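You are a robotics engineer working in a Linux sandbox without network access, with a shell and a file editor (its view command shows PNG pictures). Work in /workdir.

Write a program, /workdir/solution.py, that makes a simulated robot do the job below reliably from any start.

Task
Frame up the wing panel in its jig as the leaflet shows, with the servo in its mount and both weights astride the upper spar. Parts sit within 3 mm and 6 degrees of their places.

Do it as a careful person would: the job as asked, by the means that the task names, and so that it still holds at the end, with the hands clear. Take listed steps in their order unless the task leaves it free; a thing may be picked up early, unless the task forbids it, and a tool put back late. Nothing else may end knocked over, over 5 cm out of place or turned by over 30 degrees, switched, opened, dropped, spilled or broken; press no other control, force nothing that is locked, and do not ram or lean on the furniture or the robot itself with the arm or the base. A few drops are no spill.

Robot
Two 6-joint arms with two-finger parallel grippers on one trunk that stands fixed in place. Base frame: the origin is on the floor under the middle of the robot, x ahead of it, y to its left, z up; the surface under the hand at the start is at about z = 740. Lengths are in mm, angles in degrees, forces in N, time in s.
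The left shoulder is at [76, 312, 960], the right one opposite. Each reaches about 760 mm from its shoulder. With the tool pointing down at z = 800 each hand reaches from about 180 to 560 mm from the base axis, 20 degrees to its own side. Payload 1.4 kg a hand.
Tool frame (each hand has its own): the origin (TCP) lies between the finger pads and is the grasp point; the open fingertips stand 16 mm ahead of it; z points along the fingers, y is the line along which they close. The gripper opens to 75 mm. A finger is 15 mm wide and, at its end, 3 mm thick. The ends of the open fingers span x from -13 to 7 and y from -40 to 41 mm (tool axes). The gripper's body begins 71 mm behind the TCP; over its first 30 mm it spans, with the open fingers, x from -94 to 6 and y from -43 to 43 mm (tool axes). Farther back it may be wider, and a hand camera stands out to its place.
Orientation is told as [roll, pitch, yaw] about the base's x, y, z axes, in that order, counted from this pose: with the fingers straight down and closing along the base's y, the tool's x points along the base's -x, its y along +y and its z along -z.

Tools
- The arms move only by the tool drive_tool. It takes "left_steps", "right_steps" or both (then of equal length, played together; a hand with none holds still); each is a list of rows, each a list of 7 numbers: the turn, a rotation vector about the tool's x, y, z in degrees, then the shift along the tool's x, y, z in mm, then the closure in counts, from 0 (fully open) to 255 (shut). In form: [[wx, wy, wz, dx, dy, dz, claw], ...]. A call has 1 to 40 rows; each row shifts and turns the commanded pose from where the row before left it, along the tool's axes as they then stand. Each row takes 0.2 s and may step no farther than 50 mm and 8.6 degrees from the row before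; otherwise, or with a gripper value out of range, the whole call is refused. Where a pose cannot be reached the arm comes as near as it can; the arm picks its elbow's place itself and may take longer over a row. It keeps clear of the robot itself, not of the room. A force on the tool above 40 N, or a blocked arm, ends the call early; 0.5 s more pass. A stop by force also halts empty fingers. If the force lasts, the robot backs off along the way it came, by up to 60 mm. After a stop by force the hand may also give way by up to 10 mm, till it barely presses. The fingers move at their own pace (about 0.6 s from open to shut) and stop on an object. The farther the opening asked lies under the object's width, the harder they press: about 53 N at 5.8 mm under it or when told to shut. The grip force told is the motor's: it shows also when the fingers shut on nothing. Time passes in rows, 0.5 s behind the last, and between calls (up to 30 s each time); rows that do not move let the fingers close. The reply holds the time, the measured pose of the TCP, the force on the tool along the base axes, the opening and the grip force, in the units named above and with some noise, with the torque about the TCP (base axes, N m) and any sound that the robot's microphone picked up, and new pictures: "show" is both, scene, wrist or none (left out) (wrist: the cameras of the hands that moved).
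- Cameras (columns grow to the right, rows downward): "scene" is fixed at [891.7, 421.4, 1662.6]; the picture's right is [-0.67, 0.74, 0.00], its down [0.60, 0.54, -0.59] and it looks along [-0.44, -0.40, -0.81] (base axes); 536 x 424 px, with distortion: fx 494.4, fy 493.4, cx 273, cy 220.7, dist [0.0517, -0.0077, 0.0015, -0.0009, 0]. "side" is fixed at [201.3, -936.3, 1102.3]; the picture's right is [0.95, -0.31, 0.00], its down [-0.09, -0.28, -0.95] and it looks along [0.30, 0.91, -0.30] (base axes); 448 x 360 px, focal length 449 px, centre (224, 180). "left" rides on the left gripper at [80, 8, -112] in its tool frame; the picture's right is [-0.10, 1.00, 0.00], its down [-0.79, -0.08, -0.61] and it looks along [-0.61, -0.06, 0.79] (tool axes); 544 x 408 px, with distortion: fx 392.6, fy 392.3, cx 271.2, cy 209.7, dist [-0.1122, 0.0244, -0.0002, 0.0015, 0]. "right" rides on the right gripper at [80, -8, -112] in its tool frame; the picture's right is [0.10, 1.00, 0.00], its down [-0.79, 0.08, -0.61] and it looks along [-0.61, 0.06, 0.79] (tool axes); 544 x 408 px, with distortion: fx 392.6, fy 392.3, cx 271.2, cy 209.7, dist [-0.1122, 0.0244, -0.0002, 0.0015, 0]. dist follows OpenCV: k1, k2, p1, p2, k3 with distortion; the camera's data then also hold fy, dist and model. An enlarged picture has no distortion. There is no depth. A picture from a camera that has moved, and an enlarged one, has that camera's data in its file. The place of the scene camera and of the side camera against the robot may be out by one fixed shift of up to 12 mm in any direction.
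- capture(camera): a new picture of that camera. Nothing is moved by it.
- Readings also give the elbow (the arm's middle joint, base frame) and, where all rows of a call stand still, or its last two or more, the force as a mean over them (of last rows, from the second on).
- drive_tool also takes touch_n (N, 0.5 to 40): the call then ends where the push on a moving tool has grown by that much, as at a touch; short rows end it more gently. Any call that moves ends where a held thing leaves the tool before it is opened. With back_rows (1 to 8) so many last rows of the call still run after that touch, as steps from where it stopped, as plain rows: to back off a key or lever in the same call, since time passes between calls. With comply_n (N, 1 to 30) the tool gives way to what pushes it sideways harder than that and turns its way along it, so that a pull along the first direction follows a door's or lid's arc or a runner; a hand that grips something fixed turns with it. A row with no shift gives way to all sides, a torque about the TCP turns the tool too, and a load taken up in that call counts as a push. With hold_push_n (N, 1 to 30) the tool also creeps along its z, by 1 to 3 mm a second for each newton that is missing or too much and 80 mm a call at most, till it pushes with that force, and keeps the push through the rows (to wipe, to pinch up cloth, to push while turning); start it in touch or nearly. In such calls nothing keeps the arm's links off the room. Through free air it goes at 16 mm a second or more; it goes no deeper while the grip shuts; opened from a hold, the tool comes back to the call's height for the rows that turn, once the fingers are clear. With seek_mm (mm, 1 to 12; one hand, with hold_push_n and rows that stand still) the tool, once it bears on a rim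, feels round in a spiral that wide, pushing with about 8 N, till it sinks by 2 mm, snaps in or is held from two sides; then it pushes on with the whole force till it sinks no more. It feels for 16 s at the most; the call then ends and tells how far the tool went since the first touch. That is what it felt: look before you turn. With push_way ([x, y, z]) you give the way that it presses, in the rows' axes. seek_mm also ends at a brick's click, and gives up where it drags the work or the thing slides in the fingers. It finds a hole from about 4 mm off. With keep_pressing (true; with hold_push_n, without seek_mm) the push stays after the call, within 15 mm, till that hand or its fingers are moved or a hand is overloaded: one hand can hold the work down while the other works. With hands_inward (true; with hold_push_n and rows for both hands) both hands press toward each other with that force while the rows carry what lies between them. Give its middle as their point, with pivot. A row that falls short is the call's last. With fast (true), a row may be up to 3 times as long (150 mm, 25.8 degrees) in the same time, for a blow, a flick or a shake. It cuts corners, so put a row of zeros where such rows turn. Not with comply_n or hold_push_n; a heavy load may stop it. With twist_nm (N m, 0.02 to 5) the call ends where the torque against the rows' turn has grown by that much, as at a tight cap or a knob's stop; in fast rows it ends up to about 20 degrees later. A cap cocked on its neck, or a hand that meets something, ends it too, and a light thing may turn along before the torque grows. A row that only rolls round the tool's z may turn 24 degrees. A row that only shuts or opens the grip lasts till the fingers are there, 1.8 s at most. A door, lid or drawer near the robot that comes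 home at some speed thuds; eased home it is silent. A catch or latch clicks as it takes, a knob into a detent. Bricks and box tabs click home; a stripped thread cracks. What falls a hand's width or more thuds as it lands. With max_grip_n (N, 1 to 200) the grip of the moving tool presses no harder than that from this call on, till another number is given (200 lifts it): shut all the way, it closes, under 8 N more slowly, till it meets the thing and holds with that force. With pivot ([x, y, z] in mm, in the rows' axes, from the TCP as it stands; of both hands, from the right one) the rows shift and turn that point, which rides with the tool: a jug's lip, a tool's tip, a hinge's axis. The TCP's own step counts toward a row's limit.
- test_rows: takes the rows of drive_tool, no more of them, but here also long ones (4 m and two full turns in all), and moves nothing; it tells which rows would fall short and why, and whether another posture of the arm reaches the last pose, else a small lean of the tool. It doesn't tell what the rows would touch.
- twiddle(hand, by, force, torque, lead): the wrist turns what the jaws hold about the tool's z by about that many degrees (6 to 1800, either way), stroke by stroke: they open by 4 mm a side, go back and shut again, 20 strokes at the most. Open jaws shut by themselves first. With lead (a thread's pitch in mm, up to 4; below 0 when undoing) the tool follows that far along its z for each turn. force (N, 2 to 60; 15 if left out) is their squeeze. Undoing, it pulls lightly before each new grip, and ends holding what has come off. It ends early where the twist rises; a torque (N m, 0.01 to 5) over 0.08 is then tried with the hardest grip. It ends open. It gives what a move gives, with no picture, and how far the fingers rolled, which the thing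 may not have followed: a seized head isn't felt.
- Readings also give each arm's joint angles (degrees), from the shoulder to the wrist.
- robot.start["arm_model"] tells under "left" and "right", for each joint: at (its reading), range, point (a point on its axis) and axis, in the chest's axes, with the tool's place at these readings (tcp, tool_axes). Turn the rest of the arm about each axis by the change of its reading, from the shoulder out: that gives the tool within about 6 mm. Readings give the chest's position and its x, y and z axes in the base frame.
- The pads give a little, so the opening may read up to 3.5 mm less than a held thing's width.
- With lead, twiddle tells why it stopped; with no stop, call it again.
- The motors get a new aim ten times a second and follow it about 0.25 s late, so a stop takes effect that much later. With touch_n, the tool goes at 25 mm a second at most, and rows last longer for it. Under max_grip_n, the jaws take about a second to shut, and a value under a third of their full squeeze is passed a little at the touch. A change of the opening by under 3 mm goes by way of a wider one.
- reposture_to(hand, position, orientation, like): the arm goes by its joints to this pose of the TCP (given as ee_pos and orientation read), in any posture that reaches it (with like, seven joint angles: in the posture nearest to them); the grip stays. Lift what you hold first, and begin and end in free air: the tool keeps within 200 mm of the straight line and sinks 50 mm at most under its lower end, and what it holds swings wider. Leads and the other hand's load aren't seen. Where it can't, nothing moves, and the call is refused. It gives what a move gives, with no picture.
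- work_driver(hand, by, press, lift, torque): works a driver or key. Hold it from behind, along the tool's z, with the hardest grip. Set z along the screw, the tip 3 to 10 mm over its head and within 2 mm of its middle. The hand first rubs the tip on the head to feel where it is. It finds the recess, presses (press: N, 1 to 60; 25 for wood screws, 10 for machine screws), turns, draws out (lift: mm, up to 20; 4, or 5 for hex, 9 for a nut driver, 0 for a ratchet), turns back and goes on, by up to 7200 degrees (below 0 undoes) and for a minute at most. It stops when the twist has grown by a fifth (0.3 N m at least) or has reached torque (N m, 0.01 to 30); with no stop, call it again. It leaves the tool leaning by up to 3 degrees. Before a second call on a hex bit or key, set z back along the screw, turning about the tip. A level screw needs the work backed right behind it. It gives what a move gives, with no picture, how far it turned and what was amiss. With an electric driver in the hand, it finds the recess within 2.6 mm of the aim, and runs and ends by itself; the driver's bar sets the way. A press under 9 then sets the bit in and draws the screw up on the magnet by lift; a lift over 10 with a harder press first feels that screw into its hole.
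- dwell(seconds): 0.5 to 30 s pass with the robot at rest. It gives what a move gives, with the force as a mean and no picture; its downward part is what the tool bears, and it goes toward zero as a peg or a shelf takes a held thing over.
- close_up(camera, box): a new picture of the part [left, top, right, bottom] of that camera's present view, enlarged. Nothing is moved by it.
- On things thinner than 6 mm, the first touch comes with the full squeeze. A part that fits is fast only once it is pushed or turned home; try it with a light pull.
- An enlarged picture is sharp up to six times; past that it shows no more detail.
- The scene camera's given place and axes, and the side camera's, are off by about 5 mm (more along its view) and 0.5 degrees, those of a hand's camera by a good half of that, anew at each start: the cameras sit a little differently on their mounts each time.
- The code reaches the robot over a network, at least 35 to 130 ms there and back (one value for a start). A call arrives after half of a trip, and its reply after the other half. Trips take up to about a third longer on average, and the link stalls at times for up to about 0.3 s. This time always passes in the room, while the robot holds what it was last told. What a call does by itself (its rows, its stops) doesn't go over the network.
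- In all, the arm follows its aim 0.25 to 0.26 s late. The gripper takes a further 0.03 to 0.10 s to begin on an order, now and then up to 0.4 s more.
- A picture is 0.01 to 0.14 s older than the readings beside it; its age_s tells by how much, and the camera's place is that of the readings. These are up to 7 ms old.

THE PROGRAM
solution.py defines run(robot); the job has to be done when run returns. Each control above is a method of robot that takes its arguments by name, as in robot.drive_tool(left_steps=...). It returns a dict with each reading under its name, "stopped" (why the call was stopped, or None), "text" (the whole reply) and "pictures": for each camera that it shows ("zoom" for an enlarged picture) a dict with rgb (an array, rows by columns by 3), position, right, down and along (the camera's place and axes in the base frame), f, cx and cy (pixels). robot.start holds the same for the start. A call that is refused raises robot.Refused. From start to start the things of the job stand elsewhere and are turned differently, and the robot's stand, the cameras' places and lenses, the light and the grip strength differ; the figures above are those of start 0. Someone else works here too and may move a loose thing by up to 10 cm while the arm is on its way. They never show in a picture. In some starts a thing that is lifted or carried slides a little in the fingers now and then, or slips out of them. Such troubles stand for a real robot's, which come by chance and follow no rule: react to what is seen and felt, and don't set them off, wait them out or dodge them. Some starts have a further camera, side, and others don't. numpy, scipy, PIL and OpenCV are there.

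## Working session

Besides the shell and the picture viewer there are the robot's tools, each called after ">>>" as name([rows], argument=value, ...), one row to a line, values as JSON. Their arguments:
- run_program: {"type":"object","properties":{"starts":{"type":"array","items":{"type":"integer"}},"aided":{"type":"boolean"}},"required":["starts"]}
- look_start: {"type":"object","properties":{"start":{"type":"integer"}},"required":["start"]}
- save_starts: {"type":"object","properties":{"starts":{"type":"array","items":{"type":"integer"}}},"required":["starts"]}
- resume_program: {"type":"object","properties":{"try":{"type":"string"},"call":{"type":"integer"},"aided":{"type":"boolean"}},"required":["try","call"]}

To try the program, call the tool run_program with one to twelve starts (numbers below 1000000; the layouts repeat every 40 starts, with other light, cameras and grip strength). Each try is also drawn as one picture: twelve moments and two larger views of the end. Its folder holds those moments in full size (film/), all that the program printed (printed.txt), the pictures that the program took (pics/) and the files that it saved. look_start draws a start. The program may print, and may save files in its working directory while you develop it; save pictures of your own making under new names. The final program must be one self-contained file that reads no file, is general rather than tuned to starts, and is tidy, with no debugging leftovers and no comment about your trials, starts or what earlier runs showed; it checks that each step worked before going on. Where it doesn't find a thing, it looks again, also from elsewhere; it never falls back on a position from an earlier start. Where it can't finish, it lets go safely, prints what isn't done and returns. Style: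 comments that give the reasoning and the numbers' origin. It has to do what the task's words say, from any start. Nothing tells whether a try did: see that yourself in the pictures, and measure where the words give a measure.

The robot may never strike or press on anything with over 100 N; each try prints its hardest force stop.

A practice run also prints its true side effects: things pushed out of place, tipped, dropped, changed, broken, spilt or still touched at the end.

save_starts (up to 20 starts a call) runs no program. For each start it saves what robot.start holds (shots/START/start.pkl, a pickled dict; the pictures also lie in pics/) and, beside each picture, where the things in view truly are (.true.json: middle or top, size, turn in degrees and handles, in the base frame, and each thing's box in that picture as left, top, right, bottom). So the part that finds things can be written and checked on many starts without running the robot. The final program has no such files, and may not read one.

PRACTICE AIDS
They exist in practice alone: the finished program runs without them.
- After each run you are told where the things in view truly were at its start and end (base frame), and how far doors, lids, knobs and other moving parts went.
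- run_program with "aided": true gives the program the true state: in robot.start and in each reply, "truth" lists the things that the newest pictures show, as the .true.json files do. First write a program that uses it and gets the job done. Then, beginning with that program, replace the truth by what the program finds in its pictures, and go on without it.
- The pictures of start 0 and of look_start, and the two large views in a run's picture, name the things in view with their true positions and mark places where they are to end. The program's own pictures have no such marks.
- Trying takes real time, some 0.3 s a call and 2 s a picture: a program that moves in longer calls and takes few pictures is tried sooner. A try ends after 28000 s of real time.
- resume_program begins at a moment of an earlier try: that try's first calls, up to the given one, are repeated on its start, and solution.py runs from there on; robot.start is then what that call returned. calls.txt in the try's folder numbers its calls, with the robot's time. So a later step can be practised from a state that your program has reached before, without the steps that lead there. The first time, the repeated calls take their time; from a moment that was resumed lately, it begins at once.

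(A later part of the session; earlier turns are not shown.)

```bash
cd /workdir; cat src/65_finding.py
```

```text
# ======================================================================================
# Finding parts: first in the racks, else by colour anywhere on the bench.
# ======================================================================================

# Points to look at.  The bench's near edge has its own, since the robot's chest may hide it from the others.
NEAR_SPOTS = ([(-165, y) for y in (110, 330, -110, -330)] + [(-20, 500)]
              + [(-220, y) for y in (0, 150, -150, 300, -300, 450)])
FAR_SPOTS = [(-30, y) for y in (-530, -690, -310, 0, 310)] + [(110, y) for y in (-520, -200, 200, 480)]
RING = np.array([(np.cos(a), np.sin(a), 0) for a in np.arange(12) * 30 * DEG])


def hue_masks(view):
    """Which pixels pass each colour test; the limits lie midway between the paints' measured hues."""
    red, blue, light = view.hues()
    around = cv2.medianBlur(np.clip(light, 0, 255).astype(np.uint8), 2 * int(view.f / 9) + 1)
    glaring = (view.smooth.max(2) > 238) & (light > 1.03 * around)
    masks = dict(red=(red > .5) & (blue > -.3), brass=(blue < np.where(glaring, -.04, -.6)) & (red < .45),
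                 wood=red - blue > np.where(glaring, .02, .2))
    shadowed = grown(masks['red'] | masks['brass'], 4)
    masks['dark'] = (light < .55 * np.maximum(around, np.median(light))) & (abs(red) < .2) & (abs(blue) < .25) & ~shadowed
    return masks


def bare(backdrop, hue):
    """The pixels in which nothing known could have this hue."""
    grounds = ('unknown', 'mat') + ('plate', 'blue', 'robot') * (hue != 'dark') + ('balsa', 'spruce') * (hue in ('dark', 'red'))
    return ~grown(~np.isin(backdrop.paint, [PAINT[paint] for paint in grounds]), 2)


def footprint(points):
    """The convex outline of points on a level, anticlockwise."""
    return cv2.convexHull(points[:, :2].astype(np.float32))[:, 0].astype(float)


def encloses(outline, points):
    outward = (np.roll(outline, -1, 0) - outline)[:, ::-1] * (1, -1)
    return (points[:, :2] @ outward.T <= (outline * outward).sum(1)).all(1)


class Patch:
    """Pixels of one hue, as points on the level just over the mat, with their area in mm2."""

    def __init__(self, hue, points, area):
        self.hue, self.points, self.area = hue, points, area
        self.middle, self.axis = points.mean(0), long_axis(points)
        self.slope = np.degrees(np.arctan2(self.axis[1], self.axis[0]))

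    def could_be(self, kind, least):
        """least: the share of the part's long, narrow side that must show.  Shadows are longer and thinner than blocks."""
        short, middling, long = np.sort(kind.size)
        length = np.ptp(self.points @ self.axis)
        return (self.hue == kind.hue and least * short * long < self.area < 5 * middling * long
                and (not isinstance(kind, Block) or length < min(3.5 * long, self.area / least / 8)))


class Finder(Cell):
    def __init__(self, robot):
        super().__init__(robot)
        self.leads = []                    # patches that have not been looked into

    def patches(self, shot, hue, backdrop):
        """The patches of a hue that nothing known explains."""
        coloured, gaps = hue_masks(shot.view)[hue], int(shot.view.f / 150)
        new = grown(~grown(~(coloured & bare(backdrop, hue)), 1), 1)      # without specks and fringes
        joined = new = ~grown(~grown(new, gaps), gaps)
        for _ in range(int(shot.view.f / 30)):     # a part that lies on others stands out only between them
            joined = grown(joined, 1) & (coloured | new)
        found = []
        for pixels in blobs(joined, 30):
            pixels = pixels[encloses(footprint(pixels[new[tuple(pixels.T[::-1])]]), pixels)]
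            points = shot.ground(pixels, MAT_Z + 7)
            area = (apply(inv(shot.T), points)[:, 2] ** 3).sum() / shot.view.f ** 2 / (shot.T[2, 3] - MAT_Z - 7)
            if 50 < area < 20000:
                x, y, _ = points.mean(0)
                if TABLE_X[0] < x < TABLE_X[1] and TABLE_Y[0] < y < TABLE_Y[1]:
                    found.append(Patch(hue, points[::len(points) // 300 + 1], area))
        return found

    def outline_guesses(self, shot, thing, backdrop, near):
        """(score, pose) pairs in which a long part's outline would cover the patch nearest to a point."""
        kind, patches = thing.kind, [patch for patch in self.patches(shot, thing.kind.hue, backdrop) if patch.area > 150]
        if not patches:
            return []
        patch = min(patches, key=lambda patch: np.linalg.norm(patch.points - near, axis=1).min() - patch.area / 50)
        points, area, centre, axis = patch.points, patch.area, patch.middle, patch.axis
        level = np.median(self.relief(centre).under(centre + 16 * RING))
        slope = patch.slope + 90 * isinstance(kind, Strip)
        spots, scored = kind.solid.corners - kind.middle, []
        for rest, yaw in product(kind.RESTS, (slope, slope + 180)[:2 - kind.reversible]):
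            R = (at(yaw=yaw) @ rest)[:3, :3]
            middle = shot.ground(shot.pixels(centre), level - (spots @ R[2]).min())
            outline = footprint(shot.ground(shot.pixels(middle + spots @ R.T), centre[2]))
            size = cv2.contourArea(outline.astype(np.float32))
            along, reach = points @ axis, outline @ axis[:2]
            # A patch may be cut short or joined to another, so the part may lie at either end of it.
            ends = along.min() - reach.min(), along.max() - reach.max()
            for shift in (np.mean(ends), *(ends if abs(ends[0] - ends[1]) > 12 else ())):
                inside = encloses(outline, points - shift * axis).mean() * area
                scored.append((inside / (area + size - inside), pose(R, middle + shift * axis) @ at(*-kind.middle)))
        return scored

    def swept_guesses(self, shot, thing, backdrop, near):
        """(score, pose) pairs for a block near a point, on any of its faces, and leaning where there is a step."""
        kind, rings = thing.kind, self.relief(near).under(near + np.multiply.outer((18, 28, 40), RING))
        heights = rings[np.argmax(np.ptp(rings, axis=1) > 6)]
        downhill = -(heights - heights.mean()) @ RING
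        axis = np.cross(UP, downhill) / max(np.linalg.norm(downhill), 1e-9)
        leans = (0, 13, 26, 39) if np.ptp(heights) > 6 else (0,)
        middle = shot.ground(shot.pixels(near), np.median(heights) + kind.size.min() / 2)
        poses = [inv(shot.T) @ pose(turn(axis * lean * DEG), middle) @ at(yaw=yaw) @ rest @ at(*-kind.middle)
                 for rest in kind.RESTS for lean in leans for yaw in range(0, 360 // (1 + kind.reversible), 10)]
        coloured = hue_masks(shot.view)[kind.hue] & bare(backdrop, kind.hue)
        return [(score, shot.T @ T) for score, T in sweep(backdrop, kind.solid, poses, coloured)]

    def guesses(self, shot, thing, backdrop, near):
        """The best few resting poses that differ from each other."""
        kind, distinct = thing.kind, []
        scored = (self.swept_guesses if isinstance(kind, Block) else self.outline_guesses)(shot, thing, backdrop, near)
        for _, T in sorted(scored, key=lambda item: -item[0]):
            if len(distinct) < kind.GUESSES and all(kind.differ(T, other, 8, 20) for other in distinct):
                distinct.append(T)
        rested = [T for guess in distinct for T in self.rests(shot, thing, guess)]
        return rested if isinstance(kind, Block) else [self.sloped(shot, thing, T) for T in rested]

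    def sloped(self, shot, thing, T):
        """A long part with one end let down as far as it will go."""
        middle, points = apply(T, thing.kind.middle), apply(T, thing.kind.surface)
        relief, across = self.relief(middle), np.cross(UP, long_axis(points))
        T = max((swung(T, middle, across * slope * DEG) for slope in np.arange(-12, 12.1, .5)),
                key=lambda P: relief.clearance(apply(P, thing.kind.surface), -1))
        return self.rests(shot, thing, T)[0]

    @staticmethod
    def fills(shot, backdrop, kind, T):
        """Any pair of edges may fit a strip, so an unexplained colour must lie between them and end there."""
        drawing = Drawing(shot.view, [(kind.solid, inv(shot.T) @ T)], backdrop.up, backdrop)
        coloured, ground, light = hue_masks(shot.view)[kind.hue], bare(backdrop, kind.hue), shot.view.smooth.mean(2)
        inside = drawing.face >= drawing.first
        around = grown(inside, 7) & ~grown(inside, 3) & ground
        if isinstance(kind, Block):        # its shape tells enough, and gloss and shadows hide its hue
            return (inside & ground & coloured).sum() > .12 * inside.sum() and (around & coloured).sum() < .6 * around.sum()
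        if ((inside & ground & coloured).sum() <= max(.3 * (inside & ground).sum(), .12 * inside.sum())
                or (around & coloured).sum() >= .3 * around.sum()):
            return False
        # A wooden floor beyond the bench has the hue of balsa, but lies in the shade.
        expected = np.exp(drawing.looks[drawing.face[inside], 1].mean()) * np.percentile(light[around], 75)
        return np.median(light[inside]) > .45 * expected

    def candidates(self, shot, thing, backdrop, near):
        """The poses near a point in which the part fits this picture fairly."""
        kind, found = thing.kind, []
        cov = carried(at(*kind.middle), kind.GUESSED)
        for T in self.guesses(shot, thing, backdrop, near):
            sighting = self.sight(shot, backdrop, kind, T, cov)
            if sighting.good(.4):
                sighting = self.sight(shot, backdrop, kind, self.rests(shot, thing, sighting.T)[0], cov / 9)
                if self.fills(shot, backdrop, kind, sighting.T):
                    found.append(self.rests(shot, thing, sighting.T)[0])
        return found

    def identify(self, looks, thing, poses):
        """Of some poses, the one that fits some (shot, backdrop) pairs best, or None; and whether that is beyond doubt."""
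        kind, rated = thing.kind, []
        for T in poses:
            sightings = [self.sight(*look, kind, T, carried(at(*kind.middle), kind.GUESSED / 9)) for look in looks]
            shot, best = max(zip(looks, sightings), key=lambda pair: pair[1].merit(2))
            rated.append((sum(sighting.merit(2) for sighting in sightings), best, shot[0]))
        merit, best, shot = max(rated, key=lambda item: item[0], default=(0, Sighting(None, None), None))
        if not best.good(.6, 60):
            return None, False
        rival = max([other[0] for other in rated if kind.differ(best.T, other[1].T, np.inf, 45)], default=0)
        return self.settle(shot, thing, best.T), best.good(.8) and merit - rival > .25 * best.count

    def look_into(self, kind, point, slope, T, side):
        """A close look at a patch with its long axis at some heading, or at the part if its pose T is roughly known."""
        if not isinstance(kind, Strip):
            yaws = (0, 30, -30, 60, -60, 90, -90) if side == 0 else np.array([75, 100, 50, -75, -100]) * (-1) ** side
            return self.look_at(point, 220, 2.2 if isinstance(kind, Block) else 1.3, yaws, (-10, -10, -10, 25)[side])
        if side in (1, 2) and T is not None:       # which way round a strip lies shows best in its end
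            end = (-1) ** side
            yaw = (heading(T) - 90 * end + 180) % 360 - 180
            return self.look_at(apply(T, (0, 150 * end, 4)), 200, 2.2, yaw + np.array([0, 20, -20, 40, -40]), -20)
        yaws = slope % 180 - 90 + np.array([0, 180, -180, 20, -20] if side % 2 == 0 else [180, -180, 30, -30])
        return self.look_at(point, 300, 1, yaws, -10 if side < 2 else -35)

    def inspect(self, thing, lead):
        """Looks closely at a patch, and from further sides while it is unsure how the part lies."""
        point, looks, poses, T = lead.middle, [], [], None
        for side in range(4):
            try:
                shot = self.look_into(thing.kind, point, lead.slope, T, side)
            except Unreachable:
                continue
            looks.append((shot, self.backdrop(shot)))
            poses += self.candidates(shot, thing, looks[-1][1], point)
            T, sure = self.identify(looks, thing, poses)
            if T is not None:
                aimed, point = point, apply(T, thing.kind.middle)
                if sure and np.linalg.norm((point - aimed)[:2]) < 40:
                    break
            elif len(looks) > 1 and not poses:
                break
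        thing.T = T
        return T is not None

    def survey(self, x, y, lean):
        """Notes the unexplained patches round a point."""
        shot = self.look_at((x, y, MAT_Z), 380, lean=lean)
        backdrop = self.backdrop(shot)
        for hue in sorted({thing.kind.hue for thing in self.things if thing.T is None}):
            self.leads += self.patches(shot, hue, backdrop)

    def follow_leads(self, thing, least):
        """Looks into the patches that could be the part, largest first."""
        kind = thing.kind
        for lead in sorted((lead for lead in self.leads if lead.could_be(kind, least)), key=lambda lead: -lead.area):
            if lead in self.leads:
                others = [other for other in self.leads if other is not lead]
                self.leads = [other for other in others if other.hue != kind.hue or np.linalg.norm(other.middle - lead.middle) > 25]
                if self.inspect(thing, lead):
                    if lead.area > 2.3 * np.sort(kind.size)[1:].prod():      # two weights side by side
                        self.leads.append(lead)
                    return

    def follow_hint(self, thing):
        thing.T, seen = thing.hints.pop(), False
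        try:
            seen = self.locate(self.look_over(thing), thing, .6)
        finally:
            thing.T = thing.T if seen else None

    def find(self, thing):
        """Searches the bench, beginning where the part was last seen, and then once more from other angles."""
        spots = NEAR_SPOTS + FAR_SPOTS if isinstance(thing.kind, Block) else FAR_SPOTS + NEAR_SPOTS
        if thing.last_seen is not None:
            x, y, _ = thing.last_seen
            spots = ([(max(x + ahead, -220), y) for ahead in (20, -70, 110)]
                     + sorted(spots, key=lambda spot: abs(spot[1] - y)))
            self.leads = []
        tries = [(self.follow_hint, thing)] * len(thing.hints) + [(self.follow_leads, thing, .6)]
        for aside, lean in (0, 0), (-70, -30):
            for x, y in spots:
                tries += [(self.survey, x, y + aside, lean), (self.follow_leads, thing, .6)]
            tries += [(self.follow_leads, thing, .15)]
        thing.sought = True
        for action, *arguments in tries:
            if thing.T is None:
                try:
                    action(*arguments)
                except Trouble as trouble:
                    print(trouble)
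        return thing.T is not None

    def stock_ribs(self):
        """Tells the ribs in their rack apart by their top edges; their sides reflect the neighbours' colours."""
        x = np.r_[-72:-62:3, -49:-33:3, 40:72:4]      # between the notches
        tops, found = np.c_[x, 0 * x, rib_height(x)], {}
        ribs = self.things = [Thing(BALSA_RIB, at(RACK_X, y, MAT_Z)) for y in RACK_SLOTS]
        for yaws in (-25, 0, 25), (25, 45, 0), (-50, -70):
            unsure = [rib for rib in ribs if rib not in found]
            if unsure:
                shot = self.look_at((20, np.mean([rib.T[1, 3] for rib in unsure]), 0), 270, yaws=yaws)
                hues, paint = np.dstack(shot.view.hues()), self.backdrop(shot).paint
                for rib in unsure:
                    column, row = np.clip(shot.pixels(apply(rib.T, tops)).round(), 0, np.array(paint.shape[::-1]) - 1).astype(int).T
                    samples = hues[row, column][paint[row, column] == PAINT['balsa']]
                    if len(samples) >= 10:
                        red, blue, light = np.median(samples, 0)
                        if red - blue > .2 or light > 1.2 * np.median(hues[paint == PAINT['mat'], 2]):
                            found[rib] = red, blue, light
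        self.things = list(found)
        if found:
            # Plywood is warmer than the palest balsa by 0.4 or more; orange is twice as yellow for its red as brown.
            red, blue, light = np.array(list(found.values())).T
            warm, yellow = red - blue > (red - blue).min() + .26, -blue * light / (red - red.min() + .3)
            for i in np.flatnonzero(warm):
                self.things[i].kind = ORANGE_RIB if yellow[i] ** 2 > yellow[warm].min() * yellow[warm].max() else BROWN_RIB

    def stock_strips(self):
        """Tries each kind of strip on each lane of their rack."""
        shot = self.look_at((-120, np.mean(LANES), 0), 270)
        backdrop = self.backdrop(shot)
        for y in LANES:
            T = at(LANE_X, y, LANE_Z, yaw=90)
            tries = [(self.sight(shot, backdrop, kind, T, kind.LYING), kind)
                     for kind in (SPRUCE_SPAR, CARBON_SPAR, LEADING_EDGE, TRAILING_EDGE)]
            sighting, kind = max(tries, key=lambda item: item[0].share * item[0].good())
            if sighting.good():
                self.things.append(Thing(kind, sighting.T))

    def take_stock(self):
        self.stock_ribs()
        self.stock_strips()
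        for kind, count in KIT.items():
            self.things += [Thing(kind) for _ in range(count - sum(thing.kind is kind for thing in self.things))]
```

```bash
cd /workdir; cat src/70_planning.py src/80_handling.py
```

```text
# ======================================================================================
# Planning: which hand grips where, and where a part is set down in between if it must be.
# ======================================================================================

class Place:
    """A pose for a part.

    rise: how far over it the part is lined up, 3 mm clear of what guides it in.
    tipped: the pose that the part drops into from here, if it is let go on an edge.
    snug: it is a close fit in both x and y, without a chamfer.
    """

    def __init__(self, T, rise, guided=True, tipped=None, snug=False):
        self.T, self.rise, self.guided, self.tipped, self.snug = T, rise, guided, tipped, snug

    def ways(self, kind):
        return [self] + [Place(self.T @ at(yaw=180), self.rise, self.guided, snug=self.snug)] * kind.reversible

    def holds(self, thing, aside=2., above=1.6):
        """Whether the part sits here, with a third of the allowed 3 mm and 6 degrees to spare."""
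        kind, T = thing.kind, thing.where()
        for way in self.ways(kind):
            misses = apply(T, kind.corners) - apply(way.T, kind.corners)
            if (np.linalg.norm(misses.mean(0)[:2]) < aside and abs(misses[:, 2].mean()) < above
                    and abs(misses[:, 2]).max() < above + .9 and gap(T, way.T)[1] < 4):
                return True
        return False

    def has_caught(self, thing):
        """Whether a held part is so far between its guides that it will drop home, should the fingers be in the way."""
        return self.holds(thing, 3, np.clip(self.rise - 6, 1.6, 4))


class Station:
    """What it costs each hand to take or leave a part with each grasp at one place."""

    def __init__(self, relief, kind, place):
        self.relief, self.kind, self.place, self.T = relief, kind, place, place.T
        self.rooms, self.eases = {}, {}

    def upright(self, grasp):
        """Whether the tool comes enough from above, and closes about level."""
        _, closing, pointing = self.T[2, :3] @ grasp.tool[:3, :3]
        return pointing < -np.cos(50 * DEG) and abs(closing) < np.sin(38 * DEG)

    def room(self, grasp):
        """The cost of the fingers' nearness to other things, and by how much they can open."""
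        if grasp not in self.rooms:
            tool = self.T @ grasp.tool

            def clear(spare, margin, height=-.1):
                points = FINGER_POINTS + np.sign(FINGER_POINTS) * (0, (grasp.width + spare) / 2, 0)
                return self.relief.clearance(apply(tool, points), margin) > height

            self.rooms[grasp] = np.inf, 0.
            if clear(-.6, 0) and self.relief.clearance(apply(tool, BODY_POINTS), 10) > 3:
                cost = 4 * (not clear(-.6, 0, .9)) + 1.5 * (not clear(0, 1.5, .9)) + 1.5 * (not clear(0, 2.5, 2.9))
                self.rooms[grasp] = cost, next((spare for spare in (16, 12, 8, 5) if clear(spare, 1.5)), 4)
        return self.rooms[grasp]

    def taking(self, grasp):
        cost, spare = self.room(grasp)
        return cost + (16 - spare) / 5 + 6 * (spare < 8)

    def leaving(self, grasp):
        cost, spare = self.room(grasp)
        drop = 0 if self.place.tipped is None else gap(self.T, self.place.tipped)[1]
        return cost + max(10 - spare, 0) / 2 + drop / 10

    def ease(self, arm, grasp):
        """The cost of nearness to the arm's limits, there and at the height of travel."""
        if (arm, grasp) not in self.eases:
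            tool = self.T @ grasp.tool
            ease = arm.ease(tool) if arm.headroom(tool, -np.inf) >= 0 else -9
            if ease > 1:
                ease = min(ease, arm.ease(shifted(tool, UP * (SAFE_Z + 10 - min(self.T[2, 3], 20)))) + 3)
            self.eases[arm, grasp] = 12 / (ease + 1) if ease > 1 else np.inf
        return self.eases[arm, grasp]


class Move:
    """One hand takes a part with one grasp from one station to another."""

    def __init__(self, cost=np.inf, arm=None, grasp=None, start=None, end=None):
        self.cost, self.arm, self.grasp = cost, arm, grasp
        if grasp is not None:
            self.origin, self.place = start.place, end.place
            self.opening = grasp.width + max(start.room(grasp)[1], 8)
            self.parting = grasp.width + max(end.room(grasp)[1], 5)


class Planner(Finder):
    def __init__(self, robot):
        super().__init__(robot)
        self.tried = []                    # the moves of the present step

    def doubt(self, start, arm, grasp):
        """If the part is back where a move began, that move has failed, and those like it may fail too."""
        return sum(2 + 2 * (move.arm is arm) for move in self.tried
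                   if gap(move.origin.T, start.T)[0] < 8 and gap(move.grasp.tool, grasp.tool)[1] < 20)

    def direct(self, start, ends, limit=np.inf):
        """The cheapest move under a limit from a station to any of some others."""
        best = Move(limit)
        for grasp, end in product(filter(start.upright, start.kind.grasps), ends):
            if grasp.cost < best.cost and end.upright(grasp) and grasp.cost + start.taking(grasp) < best.cost:
                for arm in self.arms:
                    cost = grasp.cost + self.doubt(start, arm, grasp) + start.taking(grasp) + start.ease(arm, grasp)
                    cost += end.leaving(grasp) if cost < best.cost else np.inf
                    cost += end.ease(arm, grasp) if cost < best.cost else np.inf
                    if cost < best.cost:
                        best = Move(cost, arm, grasp, start, end)
        return best

    def toward(self, start, ends, stops):
        """The first move toward any of the ends: direct if that is easy, else by way of a stop."""
        best = self.direct(start, ends)
        cheapest = best.cost
        for stop in stops:
            if cheapest < 12:
                break
            first = self.direct(start, [stop], cheapest - 4)
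            if first.grasp is not None:
                onward = self.direct(stop, ends, cheapest - 3 - first.cost)
                if onward.grasp is not None:
                    best, cheapest = first, first.cost + onward.cost + 3
        return best

    def free(self, places, berth, thing):
        others = [other for other in self.things if other.T is not None and other is not thing]
        points = np.vstack([apply(other.T, [*other.kind.outline, other.kind.middle]) for other in others])
        return [place for place in places if np.linalg.norm((points - place.T[:3, 3])[:, :2], axis=1).min() > berth]

    def on_mat(self, thing, rests, tips=()):
        """Places for a block on the free mat in front of the jig, on each of its rests, and tipped by some angles."""
        kind, own = thing.kind, thing.T[1, 3]
        spots = self.free([Place(at(-150, y, MAT_Z), 0) for y in range(-165, 350, 30)], 55, thing)
        spots = dict.fromkeys(min(spots, key=lambda spot: abs(spot.T[1, 3] - y))
                              for y in (-15, -105, own / 2, own) if spots)

        def standing(spot, yaw, turned):
            turned = turned @ at(*-kind.middle)
            return spot.T @ at(z=-apply(turned, kind.solid.corners)[:, 2].min(), yaw=yaw) @ turned

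        places = []
        for spot, yaw, rest in product(spots, (0, 180, 90, -90, 45, -45, 135, -135), rests):
            flat, (long, wide, high) = standing(spot, yaw, rest), abs(rest[:3, :3]) @ kind.size
            places.append(Place(flat, 7, False))
            for tip, (roll, pitch, base) in product(tips, ((1, 0, wide), (0, 1, long))):
                if abs(tip) * DEG < .8 * np.arctan2(base, high):       # so that it falls back, not over
                    places.append(Place(standing(spot, yaw, at(roll=roll * tip, pitch=pitch * tip) @ rest), 7, False, flat))
        return places

    def stopovers(self, thing):
        """Free places where a part can stand upright between two grasps."""
        kind = thing.kind
        if isinstance(kind, Block):
            return self.on_mat(thing, kind.RESTS[:1])
        if isinstance(kind, Rib):
            slots = [at(0, y, 0) for y in SLOTS[1:-1]] + [at(RACK_X, y, MAT_Z) for y in RACK_SLOTS[:4]]
            ribs = [other.T for other in self.things if isinstance(other.kind, Rib) and other.T is not None]
            return [Place(T, 11) for T in slots if all(gap(T, other)[0] > 20 for other in ribs)]
        lanes = [Place(at(LANE_X, y, LANE_Z, yaw=yaw), 6, False) for y in LANES[1:5] for yaw in (90, -90)]
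        # The ribs' crowns are level behind the notch, or across it for a wide strip.
        crowns = [Place(at(SPAR_X + 11 * (kind.size[0] < 20), y, rib_height(SPAR_X), yaw=yaw), 6, False)
                  for y in (0, -38, -76, -114) for yaw in (0, 180)]
        return self.free(lanes, 15, thing) + crowns * all(t.placed for t in self.things if isinstance(t.kind, Rib))

    def plan(self, thing, place):
        """The next move toward a place; it has no grasp if there is none."""
        kind, reliefs = thing.kind, {}

        def stations(places):
            for place in places:
                spot = tuple(place.T[:2, 3].round(-1))
                reliefs[spot] = reliefs.get(spot) or self.relief(spot, thing)
                yield Station(reliefs[spot], kind, place)

        def stops(places):
            return stations(place for place in places if not place.holds(thing, 10, 5))

        start, = stations([Place(thing.T, 11, isinstance(kind, Rib))])
        best = self.toward(start, list(stations(place.ways(kind))), stops(self.stopovers(thing)))
        if isinstance(kind, Block):
            # Else it is stood up, or at least moved to where it is easier to grip.  One move turns it by
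            # 75 degrees at most, so it may be let go tipped and drop the rest of the way.
            lying = max(kind.RESTS, key=lambda rest: rest[2, :3] @ thing.T[2, :3])
            for rests in kind.RESTS[:1], kind.RESTS[1:5] if tilt(lying) > 135 else [], [lying]:
                if best.grasp is None:
                    ends = list(stops(self.on_mat(thing, rests, (17, -17, 34, -34))))
                    best = self.toward(start, ends, stops(self.on_mat(thing, [lying]) if tilt(lying) > 45 else []))
        return best


# ======================================================================================
# Picking up and putting in.
# ======================================================================================

PRESS = 4.                               # N: gets past the joints' friction and the chamfers, and harms nothing
RUB = 2.5                                # N with which a part bears on a rim while it is slid into the gap


class Handler(Planner):
    def pick(self, thing, move):
        arm, grasp, kind, planned = self.take_turn(move.arm), move.grasp, thing.kind, thing.T
        tips = np.array([apply(FINGERTIP, (x, y * move.opening / 2, 0)) for x in (-7, 7) for y in (-1, 1)])
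        rise = apply(thing.T, kind.solid.corners)[:, 2].max() + 10 - apply(thing.T @ grasp.tool, tips)[:, 2].min()
        arm.travel(shifted(thing.T @ grasp.tool, rise * UP), move.opening)
        for _ in range(5):
            if not self.locate(self.look(arm), thing, .35):      # a brown rib's shady side hardly shows
                thing.lose(thing.T)
                raise Trouble(f'the {kind.name} is not where it was')
            if gap(thing.T, planned)[0] > 15 or gap(thing.T, planned)[1] > 10:
                raise Trouble(f'the {kind.name} has moved')
            tool = thing.T @ grasp.tool
            off = tool[:3, 3] - arm.tool()[:3, 3]
            if abs(off[2]) < 1.5 and np.linalg.norm(off) < 2.5:
                break
            arm.follow(arm.route([shifted(tool, max(-off[2] - 3, 6) * UP), tool], 2.5))
        if self.relief(thing.middle(), thing).clearance(apply(tool, tips)) < 1.6 and not isinstance(kind, Block):
            arm.follow([arm.q] * 3, free=False, forces=[-UP * RUB] * 3)      # a low part is felt for on its ground
        arm.grip()
        if not grasp.fits(arm.opening):
            arm.release(max(move.opening, arm.opening + 6))
            raise Trouble(f'the fingers did not close on the {kind.name}')
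        move.origin.T = thing.T
        thing.T, thing.holder, arm.load, arm.move = inv(arm.tool()) @ thing.T, arm, thing, move
        thing.square()

    @staticmethod
    def misses(thing, place):
        """From where the part meets its guides to where it should."""
        return apply(place.T, thing.kind.guided) - apply(thing.where(), thing.kind.guided)

    def line_up(self, arm, place, height):
        """Comes down to a height over the place, and again from above until the readings say it is in line.

        Friction then holds each joint as it will on the rest of the way down.
        """
        thing = arm.load
        for attempt in range(4):
            over = shifted(place.T @ inv(thing.T), height * UP)
            arm.follow(arm.route([shifted(over, max(arm.tool()[2, 3] - over[2, 3] - 3, 6) * UP), over], 2))
            if attempt == 0:
                self.watch_load(arm, from_side=False)
            if (abs(self.misses(thing, place)[:, :2]) * thing.kind.WEIGHTS).max() < (.9 if place.guided else 1.5):
                return

    @staticmethod
    def press_home(arm, place, path=(), forces=()):
        """Goes on from a path down to the place, presses, and eases off till the part just rests there."""
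        thing = arm.load
        path = list(path) + arm.line(path[-1] if path else arm.q, place.T @ inv(thing.T), 1.8)
        first = forces[-1] if forces else 0 * UP
        forces = list(forces) + [first * (0, 0, 1)] * (len(path) - len(forces))
        presses = np.array([.4, .7, 1, 1, 1, .6, .25]) * PRESS + 9.81 * thing.kind.kg
        arm.follow(path + path[-1:] * len(presses), free=False, forces=forces + [-UP * press for press in presses])

    def nudge(self, arm, place):
        """Slides a part that stands on a rim toward its gap, with a push that grows till friction is overcome."""
        thing = arm.load
        miss = self.misses(thing, place).mean(0)
        way = miss * (*thing.kind.WEIGHTS, 0)
        way /= max(np.linalg.norm(way), .5)
        down = -UP * (RUB + 9.81 * thing.kind.kg)
        level, path, forces = shifted(place.T, -miss[2] * UP), [arm.q], []
        for share, swing in zip(np.linspace(0, 1, 13), [0, 0, 0, 1, 0, -1, 0, 1, 0, -1, 0, 1, 0]):
            path += arm.line(path[-1], level @ at(yaw=swing * share * thing.kind.SWING) @ inv(thing.T), 20)
            forces.append(down + way * RUB * share)
        self.press_home(arm, place, path[1:], forces)

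    def tilt_in(self, arm, place):
        """Enters a snug place corner first.  Its walls line the part up as it is pushed against them and righted."""
        thing, rim = arm.load, shifted(place.T, (place.rise - 3) * UP)
        corners = thing.kind.solid.corners
        half = abs(corners[corners[:, 2] == 0]).max(0)

        def entering(way, lift, aside, depth):
            """The low corner lies aside of its own and under the rim, with the far edges lifted over it."""
            vector = np.cross(UP, way * lift / np.maximum(2 * half, 1))
            return shifted(swung(rim, rim[:3, 3] + way * half, vector), -way * aside - depth * UP)

        # Rows of lift, aside, depth, push and press.  A lift of 3.3 mm catches the walls; more would wedge the servo.
        stages = (3.3, 3, -4, 0, 0), (3.3, 3, 2, 0, RUB), (3.3, .5, 3, RUB, RUB), (0, 0, 5, RUB, RUB)
        # It leans toward the nose, where the ribs' walls are higher, and to the side that suits the arm.
        way = max(np.array([(-1., 1, 0), (-1, -1, 0)]), key=lambda way: arm.ease(entering(way, 3.3, 3, 0) @ inv(thing.T)))
        below = rim[2, 3] + 6 - thing.where()[2, 3]
        if below > 0:                      # straight out before it is tilted again
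            arm.slide(shifted(arm.tool(), below * UP))
        self.line_up(arm, Place(entering(way, 3.3, 3, 0), 0, False), 4)
        path, forces = [arm.q], []
        for first, last in zip(stages, stages[1:]):
            for *stage, push, press in np.linspace(first, last, 7)[1:]:
                path += arm.line(path[-1], entering(way, *stage) @ inv(thing.T), 20)
                forces.append(way * push - UP * press)
        self.press_home(arm, place, path[1:], forces)

    def is_home(self, arm, place):
        self.watch_load(arm)
        return place.has_caught(arm.load)

    def let_go(self, arm, opening):
        thing = arm.load
        thing.T, thing.holder = thing.where(), None
        arm.release(opening)

    def put(self, arm, place):
        """Puts the held part down; False, with the part still in the fingers, if it will not go in."""
        thing, over_fences = arm.load, FENCE_TOP + 3 - place.T[2, 3]
        arm.travel(shifted(place.T, max(place.rise + 10, over_fences + 8) * UP) @ inv(thing.T))
        self.watch_load(arm)
        if isinstance(thing.kind, Strip) and over_fences > place.rise + 3 and place.guided:
            self.line_up(arm, place, over_fences)
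        for _ in range(4):
            if place.snug:
                self.tilt_in(arm, place)
            else:
                self.line_up(arm, place, place.rise)
                self.press_home(arm, place)
            if not place.guided or self.is_home(arm, place):
                break
            self.nudge(arm, place)
            if self.is_home(arm, place):
                break
        else:
            return False
        self.let_go(arm, arm.move.parting)
        return True

    def give_back(self, arm):
        """Sets the held part down where it was picked up, by the readings alone."""
        thing, origin = arm.load, arm.move.origin.T
        arm.travel(shifted(origin, 11 * UP) @ inv(thing.T))
        self.press_home(arm, arm.move.origin)
        self.let_go(arm, arm.move.opening)
        thing.lose(origin)

    def check(self, arm, thing, place):
        """Looks at where a part has come to lie: from the side with the other hand, else from closer by."""
        if self.locate_at(self.look_on(arm, thing), thing, place) and place.holds(thing):
            return
        if not any(self.locate_at(self.look_over(thing, again), thing, place) for again in (False, True)):
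            thing.lose()
```

```bash
cd /workdir; cat src/90_job.py; cat dev/hook.py dev/build.py dev/lg.sh dev/sm.sh dev/sub.py
```

```text
# ======================================================================================
# The job, in the leaflet's order.
# ======================================================================================

def rib_steps(kind, slots):
    """Far slots come first, so that the near ones are still free for handing a rib from one arm to the other."""
    return [(f'{kind.name} in slot {slot}', kind, Place(at(0, SLOTS[slot - 1], 0), 11)) for slot in slots]


STEPS = [('lower spar', SPRUCE_SPAR, Place(at(SPAR_X, 0, 0), 9)),
         *rib_steps(BROWN_RIB, (1, 2)), *rib_steps(ORANGE_RIB, (6, 5)), *rib_steps(BALSA_RIB, (9, 8, 7, 4, 3)),
         # Its rounded nose finds the stops, so it is aimed a little toward them.
         ('leading edge', LEADING_EDGE, Place(at(-82, 0, 0), 16)),
         ('trailing edge', TRAILING_EDGE, Place(at(88.5, 0, 0), 11)),
         ('front carbon spar', CARBON_SPAR, Place(at(CARBON_X[0], 0, NOTCH_FLOORS[CARBON_X[0]]), 10.5)),
         ('rear carbon spar', CARBON_SPAR, Place(at(CARBON_X[1], 0, NOTCH_FLOORS[CARBON_X[1]]), 10)),
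         ('upper spar', SPRUCE_SPAR, Place(at(SPAR_X, 0, NOTCH_FLOORS[SPAR_X]), 11)),
         ('servo mount', MOUNT, Place(at(RECESS_X, -19, 10), 11.5, snug=True)),
         ('servo', SERVO, Place(at(RECESS_X, -19, 5.7), 18.5, snug=True)),
         ('weight by the root', WEIGHT, Place(at(SPAR_X, 95, 18), 13)),
         ('weight by the tip', WEIGHT, Place(at(SPAR_X, -133, 18), 13))]
# The trailing edge is first laid on the ribs' tails, where it tips to their slope.
ON_TAILS = Place(at(54, 0, rib_height(41)), 6, False, at(53.5, 0, rib_height(53.5), pitch=15.5))


class Job(Handler):
    def push_out(self, thing):
        """Pushes the trailing edge down the ribs' tails until it drops in between them and the stops.

        Its place lies too far out for an upright tool, and nothing there would guide it in from above.
        """
        start = apply(thing.T, thing.kind.corners)[:, 0].min() - 6
        for arm, y, lean in [(arm, y, lean) for lean in (-30, -40) for y in (-19, 19) for arm in self.arms[::-1]]:
            # The open fingers stand in two gaps between ribs and push with their far corners.
            first, last = (at(x, y, 10.5, pitch=lean) @ pose(TOOL_DOWN) @ at(6.5) @ inv(FINGERTIP) for x in (start, 78))
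            if arm.ease(last) > 3:
                self.take_turn(arm).travel(shifted(first, 30 * UP), 73)
                self.look(arm)
                arm.slide(shifted(first, 27 * UP))
                arm.slide(first)
                self.look(arm)
                arm.slide(first)
                arm.slide(last, 1.5, free=False)
                arm.slide(shifted(last, (-10, 0, 3)), free=False)
                arm.back_off()
                thing.T = at(88.5, 0, 0)
                return arm
        raise Missing('no hand reaches the trailing edge\'s place')

    def make_room(self, thing):
        """For a part that no hand can grip: moves a loose neighbour aside, or else has the part looked at afresh."""
        for other in self.things:
            if (isinstance(other.kind, Block) and other is not thing and other.T is not None and not other.placed
                    and np.linalg.norm(other.middle() - thing.middle()) < 70):
                for place in self.on_mat(other, other.kind.RESTS[:1])[:1]:
                    if self.plan(other, place).grasp is not None:
                        return self.advance(other, place)
        thing.lose()
        raise Trouble(f'no hand can grip the {thing.kind.name} as it seems to lie')

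    def advance(self, thing, place):
        """One move of a part toward its place."""
        if thing.holder is None:
            if thing.T is None and not self.find(thing):
                raise Missing(f'the {thing.kind.name} was not found')
            if isinstance(thing.kind, Block):      # its neighbours should be known before the fingers go down
                for other in self.things:
                    if other.T is None and isinstance(other.kind, Block) and not other.sought:
                        self.find(other)
            if thing.kind is TRAILING_EDGE and np.linalg.norm((thing.T[:3, 3] - (65, 0, 10)) / (30, 3, 12)) < 1:
                return self.check(self.push_out(thing), thing, place)
            move = self.plan(thing, ON_TAILS if thing.kind is TRAILING_EDGE else place)
            if move.grasp is None:
                return self.make_room(thing)
            self.tried.append(move)
            self.pick(thing, move)
        arm = thing.holder
        for target in arm.move.place, arm.move.origin:     # if it will not go in, it goes back for a new grasp
            if self.put(arm, target):
                arm.back_off()
                if target.tipped is not None:
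                    target, thing.T = Place(target.tipped, target.rise, False), target.tipped
                return self.check(arm, thing, target)
        raise Trouble(f'the {thing.kind.name} does not sit down')

    def recover(self, keep=None):
        """Lifts the hands.  A part that is still between the fingers is set down, unless it is the one to keep."""
        for arm in self.arms:
            thing = arm.load
            if thing is not None and not arm.move.grasp.fits(arm.opening):
                print(f'the {thing.kind.name} has left the fingers')
                thing.lose(*[end.T for end in (arm.move.place, arm.move.origin) if gap(end.T, thing.where())[0] < 60])
            try:
                if not arm.parked:
                    arm.slide(arm.raised(arm.tool()), 5)
                if arm.load not in (None, keep):
                    self.give_back(arm)
            except Trouble as trouble:
                print(trouble)

    def fitted(self, kind, place):
        return next((thing for thing in self.things if thing.kind is kind and thing.placed and place.holds(thing)), None)

    def undone(self):
        return [(name, kind, place) for name, kind, place in STEPS if not self.fitted(kind, place)]

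    def is_pinned(self, thing):
        """Whether something lies on the part, and would be torn out with it."""
        return self.depth(thing, thing.T) > 5

    def install(self, kind, place):
        spare = [thing for thing in self.things if thing.kind is kind and not thing.placed]
        thing = min(spare, key=lambda t: 1e4 if t.T is None else np.linalg.norm(t.T[:3, 3] - place.T[:3, 3]))
        self.tried = []
        for _ in range(12):
            if thing.T is not None and thing.holder is None:
                thing.placed = place.holds(thing)
                if thing.placed:
                    return
                if gap(thing.T, place.T)[0] < 10 and self.is_pinned(thing):
                    break
            keep = thing if thing.holder is None else None       # one more try with the same grasp, not two
            try:
                self.advance(thing, place)
            except Missing:
                raise
            except Trouble as trouble:
                print(trouble)
                self.recover(keep)
        raise Missing(f'the {kind.name} would not go in')

    def review(self):
        """Looks once more at every part that is in, since later work or someone else may have shifted it."""
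        for _, kind, place in STEPS:
            thing = self.fitted(kind, place)
            if thing is not None and not self.is_pinned(thing):
                arm = self.right if place.T[1, 3] > 0 else self.left
                self.other(arm).park()
                self.check(arm, thing, place)
                thing.placed = thing.T is not None and place.holds(thing)

    def build(self):
        self.find_jig()
        self.take_stock()
        for _ in range(3):
            for _, kind, place in self.undone():
                self.install(kind, place)
            self.review()
            if not self.undone():
                return

    def withdraw(self):
        """Sets down what is held and takes the hands clear."""
        for _ in range(3):
            try:
                for arm in self.arms:
                    if arm.load is not None:
                        self.recover()
                    arm.park()
            except Trouble as trouble:
                print(trouble)


def run(robot):
    job = Job(robot)
    try:
        job.build()
    except (Trouble, robot.Refused) as trouble:
        print(trouble)
    finally:
        job.withdraw()
    undone = [name for name, _, _ in job.undone()]
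    print('Not done: ' + ', '.join(undone) if undone else 'The panel is framed up.')

# ---------------- development hook (not in the final program) ----------------
import pickle, base64, os, traceback, zlib, time as _time, builtins
np.set_printoptions(precision=1, suppress=True, linewidth=200)
KINDS = {k.name: k for k in KIT}
class Dev:
    calls = 0; t = 0.; truth = {}; log = None; job = None; last = None; pics = 0; replies = []
def log(*a):
    if Dev.log is not None:
        Dev.log.write('%4d %6.1f/%.0f ' % (Dev.calls, Dev.t, _time.time() - Dev.t0) + ' '.join(str(x) for x in a) + '\n'); Dev.log.flush()
def print(*a):
    log('PRINT', *a); builtins.print('[%d]' % Dev.calls, *a)
def fmt(T):
    if T is None: return 'None'
    return '(%.1f %.1f %.1f|%.1f %.1f %.1f)' % (*T[:3, 3], *Rotation.from_matrix(T[:3, :3]).as_euler('xyz', degrees=True))
def ftool(T): return fmt(T @ pose(TOOL_DOWN))
class Proxy:
    def __init__(s, r): s._r = r; s.start = r.start; s.Refused = r.Refused
    def __getattr__(s, name):
        f = getattr(s._r, name)
        def call(**k):
            Dev.calls += 1
            r = f(**k); Dev.t = r.get('t', Dev.t); Dev.last = r
            if 'truth' in r and r.get('pictures'): Dev.truth = r['truth']
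            if r.get('pictures'): Dev.pics += 1
            Dev.replies.append((Dev.calls, name, k, {a: b for a, b in r.items() if a not in ('pictures',)}))
            if r.get('stopped'): log('STOPPED', r['stopped'])
            extra = [l for l in r.get('text', '').split('\n') if any(w in l.lower() for w in ('sound', 'heard', 'thud', 'click', 'slid', 'short'))]
            if extra: log('TEXT', extra)
            return r
        return call
def dump(job):
    d = dict(cal=dict(job.calibration.__dict__), calls=Dev.calls, job={k: v for k, v in job.__dict__.items() if k not in ('calibration', 'arms', 'left', 'right', 'things', 'robot', 'find_jig', 'take_stock', 'tried', 'leads')})
    idx = lambda t: None if t is None else [i for i, o in enumerate(job.things) if o is t][0]
    d['arms'] = [dict({k: v for k, v in a.__dict__.items() if k not in ('robot', 'calibration', 'chain', 'load', 'lens', 'cell', 'move')}, move=a.move and (a.move.grasp.tool, a.move.grasp.width), chain=dict(a.chain.__dict__), load=idx(a.load),
                      lens=dict(a.lens, rgb=a.lens['rgb'].shape)) for a in job.arms]
    d['things'] = [dict({k: v for k, v in t.__dict__.items() if isinstance(v, (np.ndarray, int, float, bool, np.bool_, type(None), str, list))}, kind=t.kind.name, holder=t.holder and t.holder.side) for t in job.things]
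    return pickle.dumps(d)
def restore(blob, robot):
    d = pickle.loads(blob); job = object.__new__(_Job); job.__dict__.update(d['job']); job.robot = robot; job.tried = []; job.leads = []
    job.calibration = Calibration.__new__(Calibration); job.calibration.__dict__.update(d['cal'])
    job.arms = []
    for a in d['arms']:
        arm = Arm.__new__(Arm); arm.__dict__.update(a); arm.robot, arm.calibration = robot, job.calibration
        arm.chain = Chain.__new__(Chain); arm.chain.__dict__.update(a['chain']); arm.lens = dict(a['lens'], rgb=np.zeros(a['lens']['rgb'], np.uint8)); job.arms.append(arm)
        if arm.__dict__.get('move'): arm.move = Move(); arm.move.grasp = Grasp(*a['move'], 0)
    job.left, job.right = job.arms; job.things = []
    for t in d['things']:
        th = Thing(KINDS[t['kind']]); th.__dict__.update(t); th.kind = KINDS[t['kind']]; th.holder = t['holder'] and getattr(job, t['holder']); job.things.append(th)
    for arm in job.arms: arm.load = None if arm.load is None else job.things[arm.load]
    Dev.calls = d['calls']
    return job
def save_overlay(view, sightings, tag):
    if Dev.log is None: return
    im = cv2.resize(view.rgb.astype(np.uint8), None, fx=1.5, fy=1.5, interpolation=cv2.INTER_CUBIC)[..., ::-1].copy()
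    for s in sightings:
        if hasattr(s, 'edges'):
            for p, f in zip(view.project(s.edges.points), s.found):
                cv2.circle(im, tuple(np.round(((p + .5) * 1.5 - .5) * 8).astype(int)), 7, (0, 255, 0) if f else (0, 0, 255), -1, cv2.LINE_AA, 3)
    cv2.putText(im, '%d %s' % (Dev.calls, tag), (5, 22), 0, .7, (0, 255, 255), 2)
    Dev.files['%04d_%s.jpg' % (Dev.calls, tag.replace(' ', '_'))] = cv2.imencode('.jpg', im, [1, 85])[1].tobytes()
def truth_of(thing):
    """True middle minus estimated middle, in the jig frame."""
    things = Dev.truth.get('things', []) if isinstance(Dev.truth, dict) else Dev.truth
    if not things or thing.T is None or Dev.true_jig is None: return ''
    word = thing.kind.name.split()[0]
    c = [t for t in things if word in t['name'] and 'centre' in t]
    if not c: return ''
    m = thing.middle(); t = min(c, key=lambda t: np.linalg.norm(np.array(t['centre']) - Dev.true_jig - m))
    return 'TRUE %s yaw %s tilt %s off %s' % (np.array(t['centre']) - Dev.true_jig, t['yaw'], t['tilt'], np.array(t['centre']) - Dev.true_jig - m)
def wrap(cls, name, after, before=None):
    f = getattr(cls, name)
    def g(self, *a, **k):
        if before: before(self, *a, **k)
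        r = f(self, *a, **k)
        if after: after(r, self, *a, **k)
        return r
    setattr(cls, name, g)
_likelier, _track = likelier, track
def likelier(a, b):
    Dev.sighting = _likelier(a, b); Dev.alt = '[%.0f|%.0f]' % (a.merit(), b.merit()); return Dev.sighting
Dev.tracks = []
def track(*a, **k):
    s = Dev.sighting = _track(*a, **k); Dev.alt = ''; Dev.tracks = Dev.tracks[-200:] + [s]; return s
def _shot(r, self, arm, *a, **k):
    Dev.tracks = []; Dev.before = self.T.copy()
    if Dev.job is not None and Dev.log is not None:
        p = Dev.last['pictures']['zoom']
        Dev.files['%04d.snap' % Dev.calls] = pickle.dumps(dict(job=dump(Dev.job), side=arm.side, truth=Dev.truth, picture=dict(p, rgb=cv2.imencode('.png', p['rgb'])[1].tobytes())))
wrap(Shot, '__init__', _shot)
def _jig(r, self, shot):
    s = max(Dev.tracks, key=Sighting.merit) if Dev.tracks else Sighting(None, None)
    d = to_twist(inv(Dev.before) @ shot.T); tip = apply(inv(shot.arm.camera_mount()), (0, 0, 16))
    log('  look', shot.arm.side[0], 'jig', r, '%.2f %d' % (s.share, s.count), 'tipshift', apply(shot.T, tip) - apply(Dev.before, tip), 'tool', ftool(shot.arm.tool()))
    Dev.jig_sighting = s
    if not r: save_overlay(shot.view, [s], 'nojig')
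wrap(Cell, 'learn_from_jig', _jig)
wrap(Cell, 'learn_from_fingers', lambda r, self, arm: log('  fingers', arm.side, r, '%.2f %d' % (Dev.tracks[-1].share, Dev.tracks[-1].count), self.calibration.part(arm.side, Calibration.MOUNT) / [DEG, DEG, DEG, 1, 1, 1]))
def _loc(r, self, shot, thing, *a, **k):
    s = Dev.sighting; log('  locate', shot.arm.side[0], thing.kind.name, r, '%.2f %d' % (s.share, s.count), Dev.alt, fmt(thing.T), truth_of(thing)); save_overlay(shot.view, [s, Dev.jig_sighting], 'loc')
wrap(Cell, 'locate', _loc); wrap(Cell, 'locate_at', _loc)
def _load(r, self, shot, th, *a):
    s = Dev.sighting; t = to_twist(inv(FINGERTIP) @ th.T @ inv(Dev.held) @ FINGERTIP) / [DEG, DEG, DEG, 1, 1, 1]
    log('  load', 'own' if shot.arm is th.holder else 'side', r, '%.2f %d' % (s.share, s.count), Dev.alt, fmt(th.where()), 'slid', t[[0, 2, 4]] if shot.arm is th.holder else t[[1, 3, 5]], truth_of(th)); save_overlay(shot.view, [s, Dev.jig_sighting], 'load')
wrap(Cell, 'sight_load', _load, lambda self, shot, th, *a: setattr(Dev, 'held', th.T))
def _ident(r, self, looks, thing, poses):
    shot = looks[-1][0]; mine = [s for s in Dev.tracks if hasattr(s, 'edges') and s.edges.view is shot.view and (r[0] is None or not thing.kind.differ(s.T, r[0], 15, 20))]
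    s = max(mine or [Sighting(None, None)], key=Sighting.merit)
    log('  identify', thing.kind.name, 'margin', r[1], len(looks), len(poses), '%.2f %d' % (s.share, s.count), fmt(r[0]), truth_of(Thing(thing.kind, r[0]))); save_overlay(shot.view, [s], 'ident'); Dev.sighting = s
wrap(Finder, 'identify', _ident, lambda *a, **k: setattr(Dev, 'tracks', []))
wrap(Finder, 'survey', lambda r, self, *a, **k: log('  leads', [(l.hue, l.middle[:2].round().tolist(), round(l.area), round(np.ptp(l.points @ l.axis))) for l in self.leads]))
def _play(r, self, aims, claw=None, **k):
    log('  play', self.side[0], len(aims), 'tool', ftool(self.tool()), 'w %.1f' % self.opening, 'F', np.array(Dev.last[self.side + '_ft_force']), ('held ' + fmt(self.load.where())) if self.load else '', 'lead', np.round(self.aimed - self.q, 2).tolist(), np.round(self.leads, 2).tolist())
wrap(Arm, 'play', _play)
def _plan(m, self, thing, place):
    if m.grasp is None: return log(' PLAN none', thing.kind.name, fmt(thing.T))
    t = m.grasp.tool @ FINGERTIP
    log(' PLAN', thing.kind.name, m.arm.side, 'tip', t[:3, 3], 'from', ftool(thing.T @ m.grasp.tool), 'to', ftool(m.place.T @ m.grasp.tool), 'cost %.1f' % m.cost, 'final', any(gap(m.place.T, w.T)[0] < .1 for w in place.ways(thing.kind)), 'open', m.opening, m.parting)
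wrap(Planner, 'plan', _plan)
for _n in 'pick put line_up nudge is_home let_go check push_out recover find make_room review give_back withdraw'.split():
    if hasattr(Job, _n): wrap(Job, _n, (lambda n: lambda r, *a, **k: isinstance(r, (bool, np.bool_)) and log(' ', n, '->', r))(_n), (lambda n: lambda *a, **k: log(' ' + n.upper()))(_n))
def _stock(r, self):
    for t in self.things: log('  stock', t.kind.name, fmt(t.T), truth_of(t))
wrap(Finder, 'take_stock', _stock)
class Halt(BaseException): pass
def _before_install(self, *a, **k):
    n = sum(t.placed for t in self.things)
    Dev.files['step%02d.state' % n] = dump(self)
    log('STEP', n, STEPS[n][0] if n < len(STEPS) else '', 'pics', Dev.pics)
    if n >= STOP_AT: raise Halt
wrap(Job, 'install', None, _before_install)
_run, _Job = run, Job
def run(robot):
    global Job
    Dev.log = open('log.txt', 'w'); Dev.files = {}; Dev.true_jig = None; Dev.replies = []; Dev.calls = Dev.pics = 0; Dev.job = None
    robot = Proxy(robot); t0 = Dev.t0 = _time.time()
    Dev.truth = robot.start.get('truth', [])
    things = Dev.truth.get('things', []) if isinstance(Dev.truth, dict) else Dev.truth
    if RESUME:
        blob, Dev.true_jig = pickle.loads(zlib.decompress(base64.b64decode(RESUME)))
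    else:
        ribs = [t['centre'] for t in things if 'rib' in t['name']]
        if len(ribs) == 9: Dev.true_jig = np.array([ribs[0][0] - 35, min(r[1] for r in ribs) - 201, 766])
    Dev.files['true_jig'] = Dev.true_jig
    def make(robot):
        Dev.job = restore(blob, robot) if RESUME else _Job(robot)
        if RESUME:
            Dev.job.find_jig = Dev.job.take_stock = lambda: None
        return Dev.job
    class JobMaker:
        def __new__(cls, robot=None): return make(robot) if robot is not None else object.__new__(_Job)
    Job = JobMaker
    try:
        _run(robot)
    except Halt:
        print('halted')
    except Exception:
        log(traceback.format_exc()); print('CRASH', traceback.format_exc()[-200:])
    finally:
        Job = _Job
        builtins.print('calls %d pics %d t %.0f real %.0f' % (Dev.calls, Dev.pics, Dev.t, _time.time() - t0))
        Dev.files['replies'] = Dev.replies
        pickle.dump(Dev.files, open('files.pkl', 'wb'))
"""build.py [final] | [stop=K] [resume=runs/NNN_startS:K]"""
import sys, glob, pickle, base64, zlib
o=dict(a.split('=') if '=' in a else (a,1) for a in sys.argv[1:])
src=''.join(open(f).read() for f in sorted(glob.glob('/workdir/src/*.py')))
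if 'final' not in o:
    res=''
    if 'resume' in o:
        d,k=o['resume'].split(':'); F=pickle.load(open(d+'/files.pkl','rb')); blob=F['step%02d.state'%int(k)]
        res=base64.b64encode(zlib.compress(pickle.dumps((blob,F['true_jig'])))).decode(); print('resume at call',pickle.loads(blob)['calls'])
    src+='\nSTOP_AT=%d\nRESUME=%r\n'%(int(o.get('stop',99)),res)+open('/workdir/dev/hook.py').read()
    if 'extra' in o: src+=open(o['extra']).read()
open('/workdir/solution.py','w').write(src); compile(src,'s','exec')
#!/bin/bash
# lg.sh RUN FROM TO [grep pattern]
awk -v a=$2 -v b=$3 '$1>=a && $1<=b' /workdir/runs/$1/log.txt | grep -E "${4:-.}" | sed -E 's/^ *([0-9]+) +[0-9.\/]+ +/\1 /; s/ lead .*//; s/-0\.0/0/g; s/ +/ /g; s/\[ /[/g; s/ yaw / y/; s/ tilt / t/; s/tool \([^)]*\) (w [0-9.]+) (F \[[^]]*\]) held/\1 \2 held/; s/(look . jig [A-Za-z]+ [0-9.]+ [0-9]+ tipshift \[[^]]*\]).*/\1/; s/True/T/; s/ jig T//; s/tipshift //' | cut -c1-190
#!/bin/bash
# sm.sh RUNNO : one line per start
for d in /workdir/runs/$1*; do echo -n "== ${d##*/}: "; awk '$0 ~ /STEP|is_home -> False|PRINT|TEXT|put -> False|FIND/' $d/log.txt | sed -E 's/^ *([0-9]+) +[0-9.\/]+ +/\1 /; s/ pics.*//; s/is_home -> False/NH/; s/STEP ([0-9]+).*/S\1/; s/PRINT //; s/stopped short: stopped in row [0-9]+ \([a-z ]*\)//; s/; the commanded.*//; s/\(the readings.*//; s/Not done.*/NOT DONE/' | cut -c1-90 | tr '\n' ';' | sed -E 's/[0-9]+ S([0-9]+);/&/g'; echo; done
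def sub(p,old,new):
    s=open('/workdir/src/'+p).read(); assert s.count(old)==1,(p,old,s.count(old)); open('/workdir/src/'+p,'w').write(s.replace(old,new))
def between(p,a,b,new):
    s=open('/workdir/src/'+p).read(); i=s.index(a); j=s.index(b,i) if b else len(s); open('/workdir/src/'+p,'w').write(s[:i]+new+s[j:])
```

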